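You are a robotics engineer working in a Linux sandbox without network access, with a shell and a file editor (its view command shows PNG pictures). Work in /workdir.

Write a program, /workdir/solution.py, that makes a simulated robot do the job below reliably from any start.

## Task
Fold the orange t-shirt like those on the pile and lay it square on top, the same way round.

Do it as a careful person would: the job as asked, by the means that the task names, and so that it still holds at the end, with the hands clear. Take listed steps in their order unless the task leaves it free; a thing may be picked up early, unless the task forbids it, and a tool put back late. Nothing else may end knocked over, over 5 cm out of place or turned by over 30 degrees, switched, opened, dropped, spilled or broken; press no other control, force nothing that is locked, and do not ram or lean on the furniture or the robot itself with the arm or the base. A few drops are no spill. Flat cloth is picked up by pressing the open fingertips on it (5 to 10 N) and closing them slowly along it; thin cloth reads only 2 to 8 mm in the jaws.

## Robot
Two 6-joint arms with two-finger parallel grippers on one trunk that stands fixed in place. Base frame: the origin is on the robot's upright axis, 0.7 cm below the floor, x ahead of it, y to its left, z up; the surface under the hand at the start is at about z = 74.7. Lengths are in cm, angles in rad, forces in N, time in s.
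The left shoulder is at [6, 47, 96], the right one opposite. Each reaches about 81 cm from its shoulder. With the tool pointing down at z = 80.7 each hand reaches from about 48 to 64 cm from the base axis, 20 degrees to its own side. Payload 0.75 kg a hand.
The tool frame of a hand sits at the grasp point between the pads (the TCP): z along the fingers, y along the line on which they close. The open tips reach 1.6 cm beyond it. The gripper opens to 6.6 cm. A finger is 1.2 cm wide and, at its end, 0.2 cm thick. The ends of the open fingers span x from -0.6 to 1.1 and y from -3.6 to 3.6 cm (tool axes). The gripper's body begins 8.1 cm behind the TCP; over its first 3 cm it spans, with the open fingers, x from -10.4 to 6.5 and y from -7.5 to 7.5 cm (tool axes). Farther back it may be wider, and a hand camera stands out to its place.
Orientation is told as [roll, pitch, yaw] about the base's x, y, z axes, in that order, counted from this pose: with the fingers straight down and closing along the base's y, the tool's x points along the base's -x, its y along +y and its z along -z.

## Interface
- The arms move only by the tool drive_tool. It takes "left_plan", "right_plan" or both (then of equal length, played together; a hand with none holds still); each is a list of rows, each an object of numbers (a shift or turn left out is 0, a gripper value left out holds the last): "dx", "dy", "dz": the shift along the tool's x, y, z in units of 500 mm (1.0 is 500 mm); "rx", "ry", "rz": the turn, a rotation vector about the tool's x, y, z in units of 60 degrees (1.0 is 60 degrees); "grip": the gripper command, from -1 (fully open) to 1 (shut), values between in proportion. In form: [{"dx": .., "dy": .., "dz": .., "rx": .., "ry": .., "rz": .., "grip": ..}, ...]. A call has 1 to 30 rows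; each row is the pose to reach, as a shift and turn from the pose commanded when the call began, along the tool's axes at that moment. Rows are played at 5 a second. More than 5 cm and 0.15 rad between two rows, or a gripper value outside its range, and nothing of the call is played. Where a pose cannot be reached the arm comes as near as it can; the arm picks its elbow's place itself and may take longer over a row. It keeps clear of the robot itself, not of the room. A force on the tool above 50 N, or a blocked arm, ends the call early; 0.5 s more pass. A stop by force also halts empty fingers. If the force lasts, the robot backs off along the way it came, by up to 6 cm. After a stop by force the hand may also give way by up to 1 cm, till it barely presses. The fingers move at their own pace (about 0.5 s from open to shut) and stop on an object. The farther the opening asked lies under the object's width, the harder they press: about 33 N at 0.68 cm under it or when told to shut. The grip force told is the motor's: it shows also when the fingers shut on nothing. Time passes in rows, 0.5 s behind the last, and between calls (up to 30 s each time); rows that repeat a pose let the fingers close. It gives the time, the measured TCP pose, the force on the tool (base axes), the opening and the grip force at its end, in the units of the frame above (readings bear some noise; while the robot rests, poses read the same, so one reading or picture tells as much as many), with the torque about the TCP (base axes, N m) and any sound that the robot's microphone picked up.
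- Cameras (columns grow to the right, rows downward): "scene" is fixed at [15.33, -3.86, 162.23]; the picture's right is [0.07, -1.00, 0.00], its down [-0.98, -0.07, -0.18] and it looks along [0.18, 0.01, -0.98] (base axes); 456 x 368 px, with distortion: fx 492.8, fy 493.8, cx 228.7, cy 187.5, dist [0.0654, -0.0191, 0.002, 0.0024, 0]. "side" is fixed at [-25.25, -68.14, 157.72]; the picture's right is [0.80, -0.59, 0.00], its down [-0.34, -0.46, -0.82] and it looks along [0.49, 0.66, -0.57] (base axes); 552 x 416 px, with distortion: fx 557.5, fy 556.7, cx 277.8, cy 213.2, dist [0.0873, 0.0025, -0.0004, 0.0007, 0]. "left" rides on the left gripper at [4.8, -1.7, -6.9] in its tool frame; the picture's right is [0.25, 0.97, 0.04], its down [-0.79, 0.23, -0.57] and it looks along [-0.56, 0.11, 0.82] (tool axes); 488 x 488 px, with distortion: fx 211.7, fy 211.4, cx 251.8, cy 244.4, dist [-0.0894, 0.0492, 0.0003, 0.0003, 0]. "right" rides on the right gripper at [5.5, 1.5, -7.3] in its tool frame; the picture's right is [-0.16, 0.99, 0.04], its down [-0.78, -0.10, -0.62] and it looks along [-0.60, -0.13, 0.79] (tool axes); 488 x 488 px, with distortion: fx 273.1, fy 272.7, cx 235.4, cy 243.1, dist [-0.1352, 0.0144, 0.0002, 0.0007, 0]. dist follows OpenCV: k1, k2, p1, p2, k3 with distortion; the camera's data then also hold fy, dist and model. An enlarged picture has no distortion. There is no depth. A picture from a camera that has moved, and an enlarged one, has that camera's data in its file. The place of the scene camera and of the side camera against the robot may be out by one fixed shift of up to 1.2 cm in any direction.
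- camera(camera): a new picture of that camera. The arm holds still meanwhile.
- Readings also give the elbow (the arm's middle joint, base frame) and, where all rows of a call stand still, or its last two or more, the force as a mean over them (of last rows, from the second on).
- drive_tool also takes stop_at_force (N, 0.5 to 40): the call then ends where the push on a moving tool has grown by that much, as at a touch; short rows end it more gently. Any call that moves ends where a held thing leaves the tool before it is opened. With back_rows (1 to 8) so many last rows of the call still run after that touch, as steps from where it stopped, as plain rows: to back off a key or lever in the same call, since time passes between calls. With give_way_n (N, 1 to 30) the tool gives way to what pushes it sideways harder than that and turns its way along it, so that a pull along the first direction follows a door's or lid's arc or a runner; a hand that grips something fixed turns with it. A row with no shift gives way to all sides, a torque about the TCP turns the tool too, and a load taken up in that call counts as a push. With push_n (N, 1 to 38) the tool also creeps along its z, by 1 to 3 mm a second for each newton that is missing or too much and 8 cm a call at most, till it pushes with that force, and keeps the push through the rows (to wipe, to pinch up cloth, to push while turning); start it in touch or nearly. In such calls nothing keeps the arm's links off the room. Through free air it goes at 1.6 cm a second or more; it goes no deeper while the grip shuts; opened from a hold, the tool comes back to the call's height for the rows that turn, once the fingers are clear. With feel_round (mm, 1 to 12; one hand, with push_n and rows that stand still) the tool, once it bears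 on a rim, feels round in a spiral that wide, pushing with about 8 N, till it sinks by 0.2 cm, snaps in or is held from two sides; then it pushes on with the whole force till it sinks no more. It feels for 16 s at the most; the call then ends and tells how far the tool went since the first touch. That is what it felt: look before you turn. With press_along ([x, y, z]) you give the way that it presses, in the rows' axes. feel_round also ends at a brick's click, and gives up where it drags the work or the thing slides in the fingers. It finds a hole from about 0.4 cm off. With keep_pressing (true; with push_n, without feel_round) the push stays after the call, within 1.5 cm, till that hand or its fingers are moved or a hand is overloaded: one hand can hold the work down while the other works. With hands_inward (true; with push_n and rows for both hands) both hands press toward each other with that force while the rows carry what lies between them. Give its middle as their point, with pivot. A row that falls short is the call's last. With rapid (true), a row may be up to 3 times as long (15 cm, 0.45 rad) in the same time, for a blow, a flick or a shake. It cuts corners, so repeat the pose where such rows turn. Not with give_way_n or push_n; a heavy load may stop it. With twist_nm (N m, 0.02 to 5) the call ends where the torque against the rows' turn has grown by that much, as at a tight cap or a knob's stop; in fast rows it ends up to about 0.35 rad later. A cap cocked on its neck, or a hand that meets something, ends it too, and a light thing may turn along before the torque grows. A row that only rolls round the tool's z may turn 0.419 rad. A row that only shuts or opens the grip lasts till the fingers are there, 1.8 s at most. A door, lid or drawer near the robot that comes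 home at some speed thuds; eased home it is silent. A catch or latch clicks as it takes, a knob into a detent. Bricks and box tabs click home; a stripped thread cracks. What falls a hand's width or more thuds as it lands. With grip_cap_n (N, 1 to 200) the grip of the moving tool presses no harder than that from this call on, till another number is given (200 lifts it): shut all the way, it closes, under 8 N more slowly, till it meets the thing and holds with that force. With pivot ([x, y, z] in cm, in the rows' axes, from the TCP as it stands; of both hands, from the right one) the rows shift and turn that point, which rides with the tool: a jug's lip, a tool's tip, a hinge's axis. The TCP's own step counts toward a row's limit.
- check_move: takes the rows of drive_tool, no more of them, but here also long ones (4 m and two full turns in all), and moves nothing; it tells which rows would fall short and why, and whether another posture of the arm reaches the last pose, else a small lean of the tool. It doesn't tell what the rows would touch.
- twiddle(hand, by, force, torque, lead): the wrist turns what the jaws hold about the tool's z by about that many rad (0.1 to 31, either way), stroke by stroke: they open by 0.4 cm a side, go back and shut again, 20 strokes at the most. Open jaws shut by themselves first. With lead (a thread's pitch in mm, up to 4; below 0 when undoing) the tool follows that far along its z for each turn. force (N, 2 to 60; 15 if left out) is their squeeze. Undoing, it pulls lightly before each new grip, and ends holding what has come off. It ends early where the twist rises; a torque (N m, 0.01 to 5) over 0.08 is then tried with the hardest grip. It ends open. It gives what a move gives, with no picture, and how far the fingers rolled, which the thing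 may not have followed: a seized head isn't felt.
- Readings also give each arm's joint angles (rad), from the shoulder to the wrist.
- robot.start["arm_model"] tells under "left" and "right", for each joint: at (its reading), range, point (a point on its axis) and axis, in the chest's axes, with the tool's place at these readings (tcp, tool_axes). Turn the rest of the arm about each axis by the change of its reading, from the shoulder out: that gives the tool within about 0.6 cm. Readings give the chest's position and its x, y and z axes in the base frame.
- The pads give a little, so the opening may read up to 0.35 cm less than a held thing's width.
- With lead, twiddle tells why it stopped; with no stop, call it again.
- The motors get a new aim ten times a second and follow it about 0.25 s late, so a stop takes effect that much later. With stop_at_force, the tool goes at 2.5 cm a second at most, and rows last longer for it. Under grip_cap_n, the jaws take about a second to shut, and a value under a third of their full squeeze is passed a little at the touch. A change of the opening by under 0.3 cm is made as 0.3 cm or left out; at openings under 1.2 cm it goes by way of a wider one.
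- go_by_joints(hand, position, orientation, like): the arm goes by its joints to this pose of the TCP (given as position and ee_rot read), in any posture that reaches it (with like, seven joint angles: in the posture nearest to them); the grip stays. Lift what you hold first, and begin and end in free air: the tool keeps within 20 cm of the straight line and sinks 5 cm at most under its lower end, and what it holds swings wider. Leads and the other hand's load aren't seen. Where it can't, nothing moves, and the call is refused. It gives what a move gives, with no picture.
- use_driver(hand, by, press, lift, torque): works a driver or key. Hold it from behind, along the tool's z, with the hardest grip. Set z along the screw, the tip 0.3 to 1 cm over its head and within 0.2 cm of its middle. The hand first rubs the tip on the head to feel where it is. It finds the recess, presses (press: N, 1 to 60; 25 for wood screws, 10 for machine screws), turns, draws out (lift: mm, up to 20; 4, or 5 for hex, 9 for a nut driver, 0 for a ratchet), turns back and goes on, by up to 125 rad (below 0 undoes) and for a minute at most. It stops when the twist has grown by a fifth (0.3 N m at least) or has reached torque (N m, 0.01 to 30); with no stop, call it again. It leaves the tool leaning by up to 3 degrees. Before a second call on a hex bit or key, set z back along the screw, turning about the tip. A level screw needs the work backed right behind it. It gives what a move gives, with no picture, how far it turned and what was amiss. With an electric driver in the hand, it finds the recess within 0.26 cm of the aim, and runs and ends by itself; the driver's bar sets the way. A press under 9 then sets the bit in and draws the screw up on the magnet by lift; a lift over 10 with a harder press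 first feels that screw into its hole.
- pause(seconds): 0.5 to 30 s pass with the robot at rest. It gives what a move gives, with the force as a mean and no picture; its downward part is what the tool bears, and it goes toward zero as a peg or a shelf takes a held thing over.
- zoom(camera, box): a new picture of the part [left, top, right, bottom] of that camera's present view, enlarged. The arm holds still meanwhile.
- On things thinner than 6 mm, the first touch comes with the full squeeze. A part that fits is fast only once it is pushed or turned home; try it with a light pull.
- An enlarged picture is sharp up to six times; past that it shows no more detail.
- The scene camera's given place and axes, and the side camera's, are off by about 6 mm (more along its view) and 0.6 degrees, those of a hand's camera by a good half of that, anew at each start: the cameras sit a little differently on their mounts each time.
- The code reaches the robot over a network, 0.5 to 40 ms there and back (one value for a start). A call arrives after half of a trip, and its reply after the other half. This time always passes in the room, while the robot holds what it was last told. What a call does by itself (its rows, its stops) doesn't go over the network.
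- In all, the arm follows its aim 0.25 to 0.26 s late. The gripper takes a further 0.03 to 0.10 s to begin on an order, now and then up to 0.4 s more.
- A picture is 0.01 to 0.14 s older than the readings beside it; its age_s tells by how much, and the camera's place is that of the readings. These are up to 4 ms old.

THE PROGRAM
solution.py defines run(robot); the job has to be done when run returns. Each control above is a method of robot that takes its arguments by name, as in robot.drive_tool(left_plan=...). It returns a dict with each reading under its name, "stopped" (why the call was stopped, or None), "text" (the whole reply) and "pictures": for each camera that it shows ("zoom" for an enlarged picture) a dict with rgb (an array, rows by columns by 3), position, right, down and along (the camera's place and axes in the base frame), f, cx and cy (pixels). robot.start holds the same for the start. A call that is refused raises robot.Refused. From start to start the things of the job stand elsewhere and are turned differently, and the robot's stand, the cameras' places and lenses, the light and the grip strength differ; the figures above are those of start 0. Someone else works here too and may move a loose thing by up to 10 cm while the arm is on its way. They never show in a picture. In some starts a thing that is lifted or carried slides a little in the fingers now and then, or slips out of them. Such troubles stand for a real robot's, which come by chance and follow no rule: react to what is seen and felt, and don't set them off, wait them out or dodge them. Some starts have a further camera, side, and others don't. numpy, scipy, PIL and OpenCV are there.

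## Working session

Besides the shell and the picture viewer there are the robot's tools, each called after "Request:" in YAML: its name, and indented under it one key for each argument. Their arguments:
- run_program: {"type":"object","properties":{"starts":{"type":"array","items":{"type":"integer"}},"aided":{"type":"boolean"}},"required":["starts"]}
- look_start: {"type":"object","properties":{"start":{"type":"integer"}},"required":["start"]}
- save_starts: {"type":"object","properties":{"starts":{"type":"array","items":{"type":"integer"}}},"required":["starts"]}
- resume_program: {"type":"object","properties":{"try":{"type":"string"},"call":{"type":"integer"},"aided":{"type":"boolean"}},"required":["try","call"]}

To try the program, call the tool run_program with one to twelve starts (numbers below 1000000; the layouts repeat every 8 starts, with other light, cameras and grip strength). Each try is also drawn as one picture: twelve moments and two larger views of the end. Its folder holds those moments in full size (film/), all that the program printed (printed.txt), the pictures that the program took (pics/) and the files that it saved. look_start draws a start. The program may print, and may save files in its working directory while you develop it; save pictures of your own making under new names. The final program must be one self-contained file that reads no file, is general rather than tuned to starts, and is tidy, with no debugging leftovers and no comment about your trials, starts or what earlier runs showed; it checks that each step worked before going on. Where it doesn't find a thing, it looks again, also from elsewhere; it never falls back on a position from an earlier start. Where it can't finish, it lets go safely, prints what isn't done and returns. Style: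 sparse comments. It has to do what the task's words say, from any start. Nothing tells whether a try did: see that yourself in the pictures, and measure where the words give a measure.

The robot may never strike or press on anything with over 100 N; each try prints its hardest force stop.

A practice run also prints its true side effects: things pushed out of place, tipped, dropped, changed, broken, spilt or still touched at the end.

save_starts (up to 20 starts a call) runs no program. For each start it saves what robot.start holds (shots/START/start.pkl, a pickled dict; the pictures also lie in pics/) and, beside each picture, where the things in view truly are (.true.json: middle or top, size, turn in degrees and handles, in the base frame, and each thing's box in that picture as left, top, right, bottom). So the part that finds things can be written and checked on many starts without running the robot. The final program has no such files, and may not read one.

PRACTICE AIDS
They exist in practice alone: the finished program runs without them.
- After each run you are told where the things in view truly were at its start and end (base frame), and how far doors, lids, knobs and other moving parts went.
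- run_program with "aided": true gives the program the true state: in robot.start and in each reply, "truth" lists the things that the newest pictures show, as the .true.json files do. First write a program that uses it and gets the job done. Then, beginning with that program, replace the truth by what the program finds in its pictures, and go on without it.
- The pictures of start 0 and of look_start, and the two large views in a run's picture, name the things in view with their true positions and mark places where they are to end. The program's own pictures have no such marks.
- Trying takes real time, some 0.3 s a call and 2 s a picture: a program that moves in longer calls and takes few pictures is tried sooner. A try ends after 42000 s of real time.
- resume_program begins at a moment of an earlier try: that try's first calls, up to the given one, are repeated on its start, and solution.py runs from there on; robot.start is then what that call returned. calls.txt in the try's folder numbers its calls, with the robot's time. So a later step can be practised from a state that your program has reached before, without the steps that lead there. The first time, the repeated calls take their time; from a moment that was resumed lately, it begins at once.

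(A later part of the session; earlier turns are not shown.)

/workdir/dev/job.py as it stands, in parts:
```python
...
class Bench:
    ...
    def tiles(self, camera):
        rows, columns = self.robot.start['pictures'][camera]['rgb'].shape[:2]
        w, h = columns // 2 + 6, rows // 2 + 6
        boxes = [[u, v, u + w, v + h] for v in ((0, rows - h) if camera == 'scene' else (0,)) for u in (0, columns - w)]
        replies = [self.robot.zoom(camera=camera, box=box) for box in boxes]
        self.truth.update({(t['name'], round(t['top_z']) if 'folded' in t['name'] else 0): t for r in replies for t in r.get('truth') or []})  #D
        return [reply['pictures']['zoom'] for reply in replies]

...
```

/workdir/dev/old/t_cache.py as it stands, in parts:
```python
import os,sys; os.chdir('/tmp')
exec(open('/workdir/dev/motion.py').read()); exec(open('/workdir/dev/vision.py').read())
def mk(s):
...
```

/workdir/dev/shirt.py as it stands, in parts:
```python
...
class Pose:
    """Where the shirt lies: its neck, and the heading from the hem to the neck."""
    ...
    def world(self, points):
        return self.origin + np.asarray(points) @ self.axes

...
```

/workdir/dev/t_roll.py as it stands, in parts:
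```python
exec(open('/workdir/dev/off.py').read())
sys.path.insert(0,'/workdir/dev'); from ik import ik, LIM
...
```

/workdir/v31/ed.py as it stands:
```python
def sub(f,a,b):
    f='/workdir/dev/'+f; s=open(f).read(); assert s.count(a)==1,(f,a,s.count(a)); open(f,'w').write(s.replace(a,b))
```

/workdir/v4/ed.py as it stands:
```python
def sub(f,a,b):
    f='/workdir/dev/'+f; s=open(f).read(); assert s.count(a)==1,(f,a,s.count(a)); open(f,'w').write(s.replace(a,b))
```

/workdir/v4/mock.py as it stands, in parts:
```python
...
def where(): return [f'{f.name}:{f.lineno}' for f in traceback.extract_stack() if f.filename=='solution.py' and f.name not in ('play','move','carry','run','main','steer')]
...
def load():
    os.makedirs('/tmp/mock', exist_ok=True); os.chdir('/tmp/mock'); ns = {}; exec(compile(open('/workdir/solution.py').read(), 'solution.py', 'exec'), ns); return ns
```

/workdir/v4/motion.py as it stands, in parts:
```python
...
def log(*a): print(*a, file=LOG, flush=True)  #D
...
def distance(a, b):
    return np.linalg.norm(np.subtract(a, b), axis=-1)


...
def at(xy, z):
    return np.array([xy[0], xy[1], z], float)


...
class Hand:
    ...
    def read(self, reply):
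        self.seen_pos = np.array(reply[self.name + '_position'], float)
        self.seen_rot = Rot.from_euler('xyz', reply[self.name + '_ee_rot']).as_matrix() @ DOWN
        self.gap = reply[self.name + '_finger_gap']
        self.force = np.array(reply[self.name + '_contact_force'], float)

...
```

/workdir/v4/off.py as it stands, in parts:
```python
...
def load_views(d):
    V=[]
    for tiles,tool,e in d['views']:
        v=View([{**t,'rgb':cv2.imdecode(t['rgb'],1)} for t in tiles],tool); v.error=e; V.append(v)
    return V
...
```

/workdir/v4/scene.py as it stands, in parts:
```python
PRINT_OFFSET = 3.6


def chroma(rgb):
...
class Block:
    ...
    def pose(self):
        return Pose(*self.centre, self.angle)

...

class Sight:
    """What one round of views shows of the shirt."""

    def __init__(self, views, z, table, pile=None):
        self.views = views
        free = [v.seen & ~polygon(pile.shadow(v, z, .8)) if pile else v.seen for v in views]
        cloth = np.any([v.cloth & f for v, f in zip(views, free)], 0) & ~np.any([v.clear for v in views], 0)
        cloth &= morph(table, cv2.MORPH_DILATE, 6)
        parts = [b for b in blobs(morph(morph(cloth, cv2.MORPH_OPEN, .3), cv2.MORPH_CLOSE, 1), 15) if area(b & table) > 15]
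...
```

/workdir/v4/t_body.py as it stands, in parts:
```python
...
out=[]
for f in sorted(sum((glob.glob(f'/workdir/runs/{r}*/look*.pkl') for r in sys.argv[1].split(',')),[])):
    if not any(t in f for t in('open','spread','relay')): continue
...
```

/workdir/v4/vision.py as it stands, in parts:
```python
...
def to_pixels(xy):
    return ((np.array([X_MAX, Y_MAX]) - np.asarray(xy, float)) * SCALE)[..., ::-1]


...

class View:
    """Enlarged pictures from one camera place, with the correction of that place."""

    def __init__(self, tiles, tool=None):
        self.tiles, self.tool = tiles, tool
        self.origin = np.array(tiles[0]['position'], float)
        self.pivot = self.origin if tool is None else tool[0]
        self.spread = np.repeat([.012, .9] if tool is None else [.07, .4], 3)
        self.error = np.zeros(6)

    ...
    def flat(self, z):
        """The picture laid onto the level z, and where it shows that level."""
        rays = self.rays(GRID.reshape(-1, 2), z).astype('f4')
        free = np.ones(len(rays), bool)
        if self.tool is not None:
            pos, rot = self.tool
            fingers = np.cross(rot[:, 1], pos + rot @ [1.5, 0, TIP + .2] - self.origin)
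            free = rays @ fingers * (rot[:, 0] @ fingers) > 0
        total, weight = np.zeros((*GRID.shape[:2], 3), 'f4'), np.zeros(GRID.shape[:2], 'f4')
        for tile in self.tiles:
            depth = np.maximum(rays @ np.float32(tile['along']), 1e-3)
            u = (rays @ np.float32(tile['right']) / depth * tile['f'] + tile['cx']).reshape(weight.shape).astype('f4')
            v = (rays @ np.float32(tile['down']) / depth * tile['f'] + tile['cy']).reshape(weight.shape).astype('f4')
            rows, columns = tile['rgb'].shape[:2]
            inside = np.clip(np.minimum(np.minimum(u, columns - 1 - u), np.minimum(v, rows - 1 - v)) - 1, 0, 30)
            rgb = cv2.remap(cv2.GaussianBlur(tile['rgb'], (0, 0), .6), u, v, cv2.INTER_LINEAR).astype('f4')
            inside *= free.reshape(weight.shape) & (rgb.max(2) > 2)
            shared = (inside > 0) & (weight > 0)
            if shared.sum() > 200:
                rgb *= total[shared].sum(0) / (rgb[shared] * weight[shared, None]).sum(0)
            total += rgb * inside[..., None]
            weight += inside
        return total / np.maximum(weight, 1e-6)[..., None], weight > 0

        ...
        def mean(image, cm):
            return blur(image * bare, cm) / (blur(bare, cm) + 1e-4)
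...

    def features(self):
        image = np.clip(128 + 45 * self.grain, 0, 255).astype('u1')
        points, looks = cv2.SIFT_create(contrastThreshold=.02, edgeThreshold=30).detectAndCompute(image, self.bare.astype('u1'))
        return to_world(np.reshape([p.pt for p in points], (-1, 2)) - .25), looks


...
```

View /workdir/m.png

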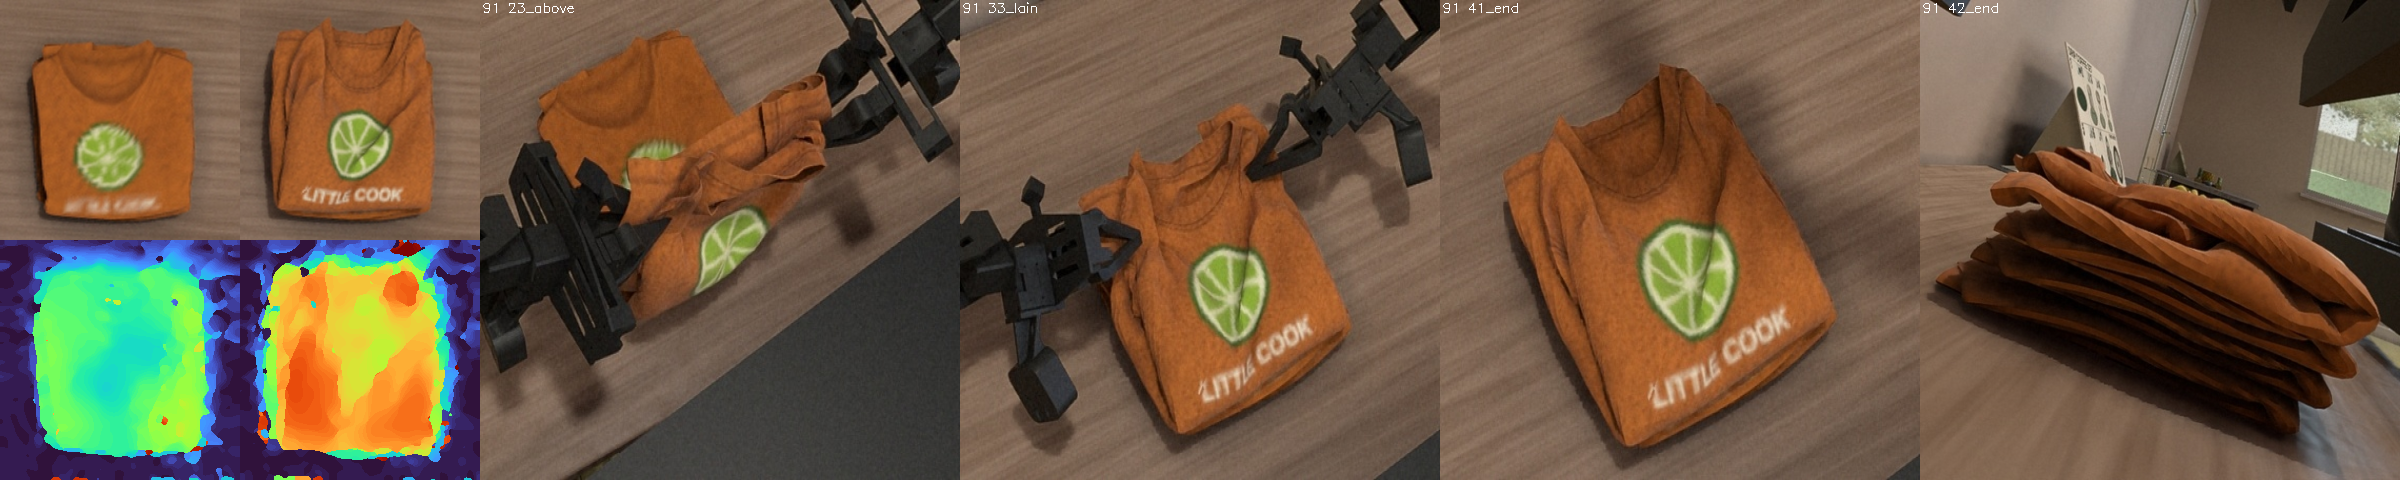

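```bash
cd /workdir/dev; grep -h "^table z" ../runs/04[01]*/log.txt | awk '{printf "%.2f ", $3-$5}'; echo; cat > /tmp/e.py <<'EOF'
import sys; sys.path.insert(0,'/workdir/dev')
from ed import sub
sub('vision.py','''class View:
    """Enlarged''','''def project(tile, rays):
    depth = np.maximum(rays @ np.float32(tile['along']), 1e-3)
    return [np.float32(rays @ np.float32(tile[axis]) / depth * tile['f'] + tile[centre]) for axis, centre in (('right', 'cx'), ('down', 'cy'))]


class View:
    """Enlarged''')
sub('vision.py','''            depth = np.maximum(rays @ np.float32(tile['along']), 1e-3)
            u = (rays @ np.float32(tile['right']) / depth * tile['f'] + tile['cx']).reshape(weight.shape).astype('f4')
            v = (rays @ np.float32(tile['down']) / depth * tile['f'] + tile['cy']).reshape(weight.shape).astype('f4')
''','''            u, v = project(tile, rays.reshape(total.shape))
''')
sub('vision.py','''    def features(self):''','''    def weave(self, patch, levels):
        """The cloth's fine pattern as it would look on a patch of each level, and where the view shows it."""
        greys = [np.log(tile['rgb'][..., :2].sum(2, dtype='f4') + 8) for tile in self.tiles]
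        coarse = .3 * self.tiles[0]['f'] / distance(self.origin, at(patch.mean((0, 1)), levels[0]))
        patterns = [cv2.GaussianBlur(grey, (0, 0), .8) - cv2.GaussianBlur(grey, (0, 0), coarse) for grey in greys]
        for z in levels:
            rays, image = np.float32(self.rays(patch.reshape(-1, 2), z)).reshape(*patch.shape[:2], 3), 0
            for tile, pattern in zip(self.tiles, patterns):
                part = cv2.remap(pattern, *project(tile, rays), cv2.INTER_LINEAR)
                image = np.where(part != 0, part, image)
            yield image / np.sqrt(cv2.GaussianBlur(image ** 2, (0, 0), 2.4) + 1e-6)

    def features(self):''')
sub('vision.py',"as it would look on a patch of each level, and where the view shows it.","as it would look on a patch of each level; zero where the view does not show it.")
sub('scene.py','''PRINT_OFFSET = 3.6
''','''PRINT_OFFSET = 3.6
PATCH = np.moveaxis(np.mgrid[12:-12:-1 / 8, 12:-12:-1 / 8], 0, -1)
''')
sub('scene.py','''class Sight:''','''def relief(views, z, pose):
    """Heights over the table on the patch round a pose: those at which the views agree best."""
    heights, scores = np.arange(0, 15, .15), []
    for images in map(np.array, zip(*(view.weave(pose.world(PATCH), z + heights) for view in views))):
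        count = np.count_nonzero(images, axis=0)
        scores.append(cv2.GaussianBlur((images.sum(0) ** 2 - (images ** 2).sum(0)) / np.maximum(count * (count - 1), 2), (0, 0), 4.5))
    return ndimage.median_filter(heights[np.argmax(scores, 0)], 11)


class Sight:''')
EOF
python3 /tmp/e.py; cat > t_st.py <<'EOF'
exec(open('/workdir/dev/off.py').read())
rows=[]
for a in sys.argv[1:]:
  for D in sorted(glob.glob(f'/workdir/runs/{a}*')):
    fs=sorted(glob.glob(D+'/look*.pkl'),key=lambda f:int(f.split('/look')[1].split('_')[0]))
    for i,f in enumerate(fs):
        if not f.endswith('_top.pkl') or 'pushed' in fs[i-1]: continue
        b=[g for g in fs[:i] if 'packet' in g or 'turned' in g][-1]; H=[]
        for g in (b,f):
            d=pickle.load(open(g,'rb')); V=load_views(d); p=d['pile']; pose=Pose(*p['centre'],p['angle']); H.append(relief(V,d['z'],pose))
        T=H[1]-H[0]; inner=(abs(PATCH)<np.array([p['length'],p['width']])/2-2.8).all(-1)
        print(f[14:],'cover %.2f'%(T[inner]>.7).mean(),'thick',np.percentile(T[inner],[2,10,50,90,99]),'bare',np.percentile(H[0][inner],[1,50,99])-p['height'])
        rgb=V[0].flat(d['z']+7.5)[0]; px=to_pixels(pose.world(PATCH*1.25)).astype('f4'); rgb=cv2.remap(rgb,px[...,0],px[...,1],cv2.INTER_CUBIC).clip(0,255).astype('u1')[...,::-1].copy()
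        cv2.putText(rgb,D[14:].replace('start',''),(2,12),0,.45,(255,255,255),1)
        C=lambda h,m: cv2.applyColorMap((h/m*255).clip(0,255).astype('u1'),cv2.COLORMAP_TURBO)
        rows.append(np.vstack([rgb,C(H[1],12),C(T,6)]))
cv2.imwrite('/workdir/m.png',np.hstack(rows))
EOF
time python3 t_st.py 041 043 045 047
```

```text
-0.83 0.41 -0.14 -0.11 -0.25 -1.43 -0.51 1.03 -0.16 0.06 -0.80 0.41 -0.44 0.24 -0.71 0.47 0.08 -0.18 -0.48 -0.02 -1.05 0.05 -0.14 0.91 
041_start83/look22_top.pkl cover 1.00 thick [1.65 2.4  3.45 4.65 5.7 ] bare [-1.84  0.11  1.46]
041_start84/look37_top.pkl cover 1.00 thick [1.95 2.1  2.7  3.3  4.05] bare [-1.02 -0.27  0.78]
041_start85/look36_top.pkl cover 1.00 thick [2.1  2.55 3.3  4.35 4.65] bare [-1.26 -0.51  0.54]
041_start86/look40_top.pkl cover 1.00 thick [1.8  2.7  3.45 4.05 4.65] bare [-0.96 -0.21  0.99]
041_start89/look23_top.pkl cover 1.00 thick [1.95 2.25 2.85 3.75 4.8 ] bare [-1.45 -0.7   0.8 ]
041_start91/look40_top.pkl cover 1.00 thick [2.25 2.4  3.15 3.9  4.65] bare [-1.14 -0.24  1.11]
041_start95/look39_top.pkl cover 1.00 thick [1.8  2.55 3.45 4.65 4.95] bare [-0.62  0.28  1.78]
043_start89/look22_top.pkl cover 1.00 thick [2.85 3.15 4.05 5.25 5.85] bare [-1.18 -0.43  0.92]
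045_start91/look17_top.pkl cover 0.98 thick [0.45 2.25 4.35 6.3  6.9 ] bare [-0.97 -0.07  1.28]
047_start91/look40_top.pkl cover 1.00 thick [2.4  2.7  3.45 4.5  5.1 ] bare [-1.29 -0.39  0.96]
real	0m32.479s
user	0m32.111s
sys	0m0.804s
```

View /workdir/m.png

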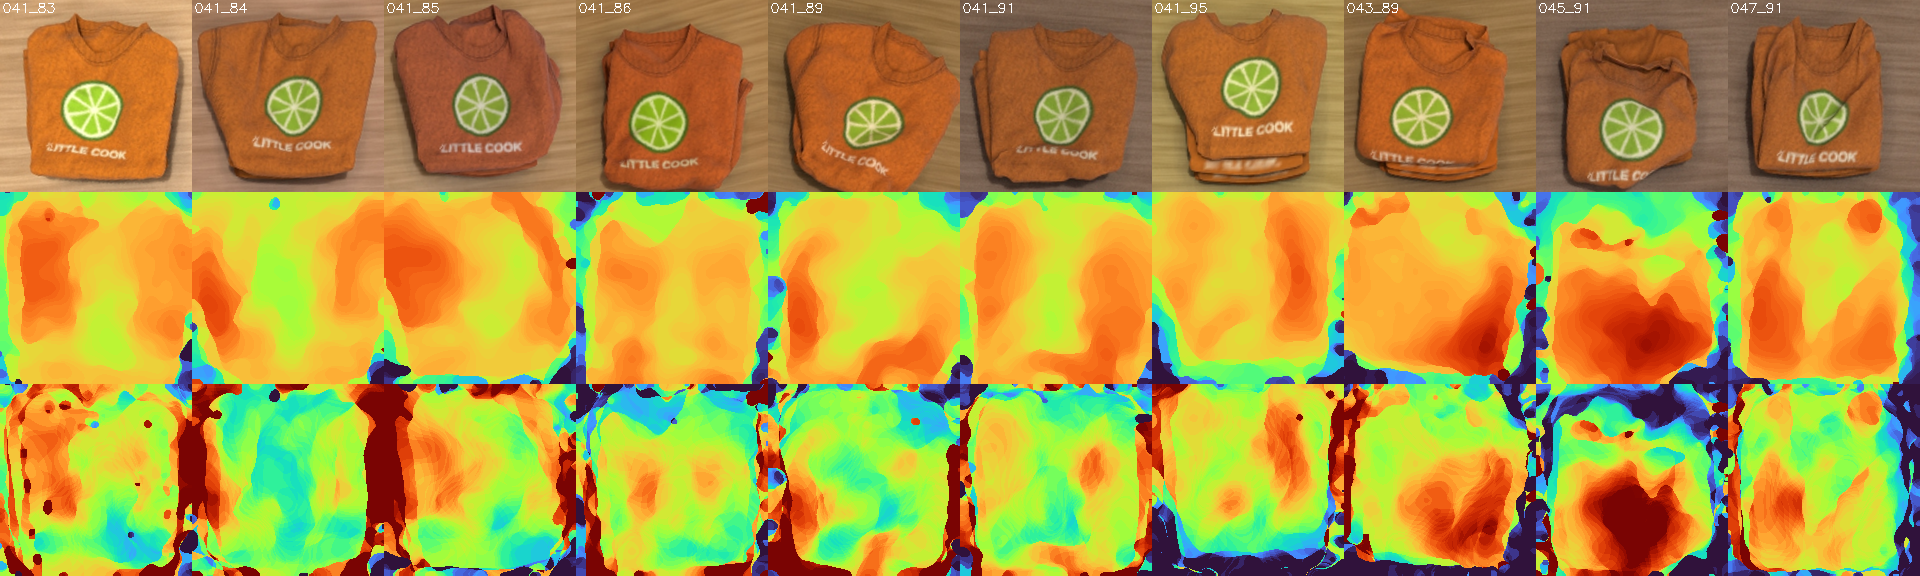

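```bash
cd /workdir/dev; wc -l *.py; cat build.sh; cat motion.py
```

```text
    17 after.py
     7 callno.py
     2 ed.py
     6 exp.py
    36 exp5.py
    34 exp6.py
    34 exp7.py
    26 exp8.py
     9 exp9.py
    97 fold.py
    25 ik.py
   235 job.py
     7 known.py
    18 m2.py
   103 main.py
    14 mkknown.py
    83 mock.py
    18 mont.py
   201 motion.py
    26 off.py
    19 pairs.py
    10 raw.py
    18 raw2.py
   200 scene.py
    15 shim.py
   112 shirt.py
    10 show.py
     6 snaps.py
   229 stack.py
    14 t_body.py
    25 t_exp.py
    43 t_full.py
    11 t_lag.py
    16 t_lay.py
    13 t_miss.py
    15 t_mock.py
    23 t_mock7.py
    13 t_neck.py
     8 t_pile.py
    18 t_pile2.py
     9 t_roll.py
    15 t_side.py
    20 t_sl.py
    17 t_st.py
   146 unfold.py
    24 util.py
     1 var.py
   232 vision.py
  2280 total
#!/bin/bash
cd /workdir/dev
for f in "$@"; do cat $f.py; echo; echo; done > ../solution.py
python3 -m py_compile ../solution.py && wc -l ../solution.py; rm -rf ../__pycache__
import time, pickle  #D
from itertools import permutations

import cv2
import numpy as np
from scipy import ndimage
from scipy.optimize import least_squares
from scipy.spatial.transform import Rotation as Rot

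DOWN = np.diag([-1., 1., -1.])
UP = np.array([0., 0., 1.])
OPEN, SHUT = -1., 1.
HAND_LENGTH, ARM_REACH, TIP, JAWS = 20., 59.3, 1.6, 6.6
BODY = np.array([[x, y, z] for x in (-10.4, 6.5) for y in (-7.5, 7.5) for z in (-8.1, -11.1)])
FLANKS = np.array([[6.5, 0, -8.1], [-10.4, 0, -8.1], [0, 7.5, -8.1], [0, -7.5, -8.1]])
ROBOT_FRONT = 18.4
LOG = open('log.txt', 'w'); TRACK = []; T0 = time.time()  #D
def log(*a): print(*a, file=LOG, flush=True)  #D
np.set_printoptions(precision=2, suppress=True, linewidth=200)  #D


def unit(v):
    v = np.asarray(v, float)
    return v / max(np.linalg.norm(v), 1e-9)


def distance(a, b):
    return np.linalg.norm(np.subtract(a, b), axis=-1)


def heading(v):
    return np.arctan2(v[1], v[0])


def wrap(a, period=2 * np.pi):
    return (a + period / 2) % period - period / 2


def turn(vector):
    return Rot.from_rotvec(vector).as_matrix()


def at(xy, z):
    return np.array([xy[0], xy[1], z], float)


def upright(yaw, tilt=0):
    """The fingers down, closing across the heading yaw, and tilted towards that heading."""
    return turn(yaw * UP) @ turn([0, -tilt, 0]) @ DOWN


def opening(gap):
    return 1 - 2 * gap / JAWS


def between(a, b, step, angle):
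    """Evenly spaced rows that lead from row a to row b."""
    spins = {h: Rot.from_matrix(b[h][1] @ a[h][1].T).as_rotvec() for h in a}
    count = int(np.ceil(max(max(1, distance(a[h][0], b[h][0]) / step, np.linalg.norm(spins[h]) / angle) for h in a)))
    return [{h: (a[h][0] + t * (b[h][0] - a[h][0]), turn(t * spins[h]) @ a[h][1], a[h][2] + t * (b[h][2] - a[h][2])) for h in a}
            for t in np.arange(1, count + 1) / count]


class Hand:
    def __init__(self, name, start):
        self.name = name
        self.side = 1 if name == 'left' else -1
        self.shoulder = np.array(start['chest position']) + start['arm_model'][name]['point'][1]
        self.grip = OPEN
        self.read(start)
        self.pos, self.rot = self.seen_pos, self.seen_rot
        self.adrift = True

    def read(self, reply):
        self.seen_pos = np.array(reply[self.name + '_position'], float)
        self.seen_rot = Rot.from_euler('xyz', reply[self.name + '_ee_rot']).as_matrix() @ DOWN
        self.gap = reply[self.name + '_finger_gap']
        self.force = np.array(reply[self.name + '_contact_force'], float)

    @property
    def yaw(self):
        return heading(self.rot[:, 1]) - np.pi / 2

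    @property
    def lag(self):
        return self.pos - self.seen_pos

    @property
    def fingertips(self):
        return self.seen_pos + TIP * self.seen_rot[:, 2]

    def order(self, pos, rot, grip):
        shift = self.rot.T @ (pos - self.pos) / 50
        spin = Rot.from_matrix(self.rot.T @ rot).as_rotvec() / (np.pi / 3)
        return dict(zip(('dx', 'dy', 'dz', 'rx', 'ry', 'rz', 'grip'), map(float, [*shift, *spin, np.clip(grip, OPEN, SHUT)])))

    def outward(self, pos):
        return heading(np.asarray(pos)[:2] - self.shoulder[:2])

    def stretch(self, pos, rot):
        """Distance of the wrist from the shoulder; more where the shoulder or the wrist would bend too far."""
        wrist = pos - HAND_LENGTH * rot[..., 2] - self.shoulder
        length, flat = np.linalg.norm(wrist, axis=-1), np.linalg.norm(wrist[..., :2], axis=-1)
        rise, elbow = np.arcsin(wrist[..., 2] / length), np.arccos(np.minimum(length / 60, 1))
        lean = np.sum(wrist[..., :2] * rot[..., :2, 2], axis=-1) / flat
        bend = np.arccos(np.clip(lean * np.cos(rise - elbow) + rot[..., 2, 2] * np.sin(rise - elbow), -1, 1))
        return np.maximum(length, ARM_REACH + 10 * np.maximum(.13 - rise - elbow, bend - 2.12))

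    def reaching(self, pos, rot, slack=0, beyond=0):
        """rot, leaned away from the shoulder as far as is needed to reach pos."""
        if self.stretch(pos - beyond * rot[:, 2], rot) <= ARM_REACH + slack:
            return rot
        a = self.outward(pos)
        options = Rot.from_rotvec(np.outer(np.arange(0, 2, .02), [np.sin(a), -np.cos(a), 0])).as_matrix() @ rot
        return options[np.argmin(np.maximum(self.stretch(pos - beyond * options[..., 2], options), ARM_REACH))]

    def touching(self, spot, rot):
        """The pose that brings the fingertips to spot."""
        rot = self.reaching(spot, rot, beyond=TIP)
        return spot - TIP * rot[:, 2], rot

    def first_to_reach(self, spots, rots):
        """The first orientation in which the fingertips get to these spots, with the hand clear of the robot's front."""
        def fits(pos, rot):
            return self.stretch(pos, rot) <= ARM_REACH - .5 and pos[0] + (FLANKS @ rot[0]).min() > ROBOT_FRONT
        return next((rot for rot in rots if all(fits(spot - TIP * rot[:, 2], rot) for spot in spots)), None)

    def pinching(self, spots, closing):
        """Orientation that sets both fingertips on the table there, closing along that heading as nearly as reach allows."""
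        out = self.outward(spots[0])
        off = wrap(closing + np.pi / 2 - out, np.pi)
        return self.first_to_reach(spots, (upright(out + share * off, way * tilt) for share in (1, .8, .6, .4, .2, 0, -.4, -.8)
                                           for tilt in np.arange(0, .4 if share > .5 else .66, .03) for way in (1, -1)))


class Rig:
    def __init__(self, robot):
        self.robot = robot
        self.hands = self.left, self.right = Hand('left', robot.start), Hand('right', robot.start)
        self.last = robot.start
        self.floor = -np.inf

    def note(self, reply):
        self.last = reply
        for hand in self.hands:
            hand.read(reply)

    def kept_clear(self, pos, rot, grip):
        """The row, moved off the table and off the robot's front."""
        half = JAWS * (1 - grip) / 4 + .3
        tips = np.array([[0, half, TIP], [0, -half, TIP]])
        lowest = pos[2] + min((tips @ rot[2]).min(), (BODY @ rot[2]).min() - 1.5)
        return pos + np.maximum(0, [ROBOT_FRONT - pos[0] - (FLANKS @ rot[0]).min(), 0, self.floor - lowest]), rot, grip

    def play(self, rows, **options):
        """Drive through rows that give (pos, rot, grip) for each hand; False if the robot stopped on the way."""
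        for first in range(0, len(rows), 30):
            part = rows[first:first + 30]
            plans = {hand.name + '_plan': [hand.order(*row[hand]) for row in part] for hand in part[0]}
            t = time.time()  #D
            self.note(self.robot.drive_tool(**plans, **options))
            stopped = self.last['stopped'] or 'out of reach' in self.last['text']
            for hand, end in part[-1].items():
                hand.pos, hand.rot, hand.grip = end
                if stopped:
                    hand.pos, hand.rot, hand.adrift = hand.seen_pos, hand.seen_rot, True
                log('  %s t%.1f (%.0fs) cmd %s err %s F %s gap %.2f %s' % (hand.name[0], self.last['clock'], time.time() - t, hand.pos.round(1), -hand.lag.round(1), hand.force, hand.gap, options or ''))  #D
            TRACK.extend((h.name, [r[h] for r in part], self.last.get(h.name + '_joint angles'), h.seen_pos, h.seen_rot, h.force, dict(options), stopped) for h in part[0])  #D
            extra = [l for l in self.last['text'].split('\n') if l and not l.startswith(('left_', 'right_', 'clock', 'chest', 'left joints', 'right joints')) and 'stops so far' not in l]  #D
            if extra or self.last['stopped']: log('  !', self.last['stopped'], extra)  #D
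            if stopped:
                return False
        return True

    def move(self, routes, step=4.4, rest=0, **options):
        """routes: for each hand a list of (pos, rot[, grip]), None for as before; legs of both hands run in step."""
        rows = [{hand: (hand.pos, hand.rot, hand.grip) for hand in routes}]
        pace = 2.2 if options.get('rapid') else 1
        for leg in zip(*routes.values()):
            goals = {}
            for hand, goal in zip(routes, leg):
                pos, rot, grip = (old if new is None else np.asarray(new, float) for old, new in zip(rows[-1][hand], (*goal, None)))
                goals[hand] = pos, hand.reaching(pos, rot), grip
            for row in between(rows[-1], goals, step, .135 * pace):
                row = {h: self.kept_clear(pos, h.reaching(pos, rot, .3), grip) for h, (pos, rot, grip) in row.items()}
                rows += between(rows[-1], row, 4.9 * pace, .148 * pace)
        return self.play(rows[1:] + rows[-1:] * rest, **options)

    def steer(self, goals, rounds=2, **options):
        """Bring hands to (pos, rot), making up for the give of the joints."""
        for _ in range(rounds):
            self.move({h: [(pos + h.lag, rot)] for h, (pos, rot) in goals.items()}, **options)
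            if all(distance(h.seen_pos, pos) < .4 for h, (pos, _) in goals.items()):
                break

    def settle(self, hand):
        """Make the commanded pose known again after a stop or a push."""
        if hand.adrift:
            angles = Rot.from_matrix(hand.rot @ DOWN.T).as_euler('xyz')
            self.note(self.robot.go_by_joints(hand=hand.name, position=hand.pos.tolist(), orientation=angles.tolist()))
            hand.adrift = False
```

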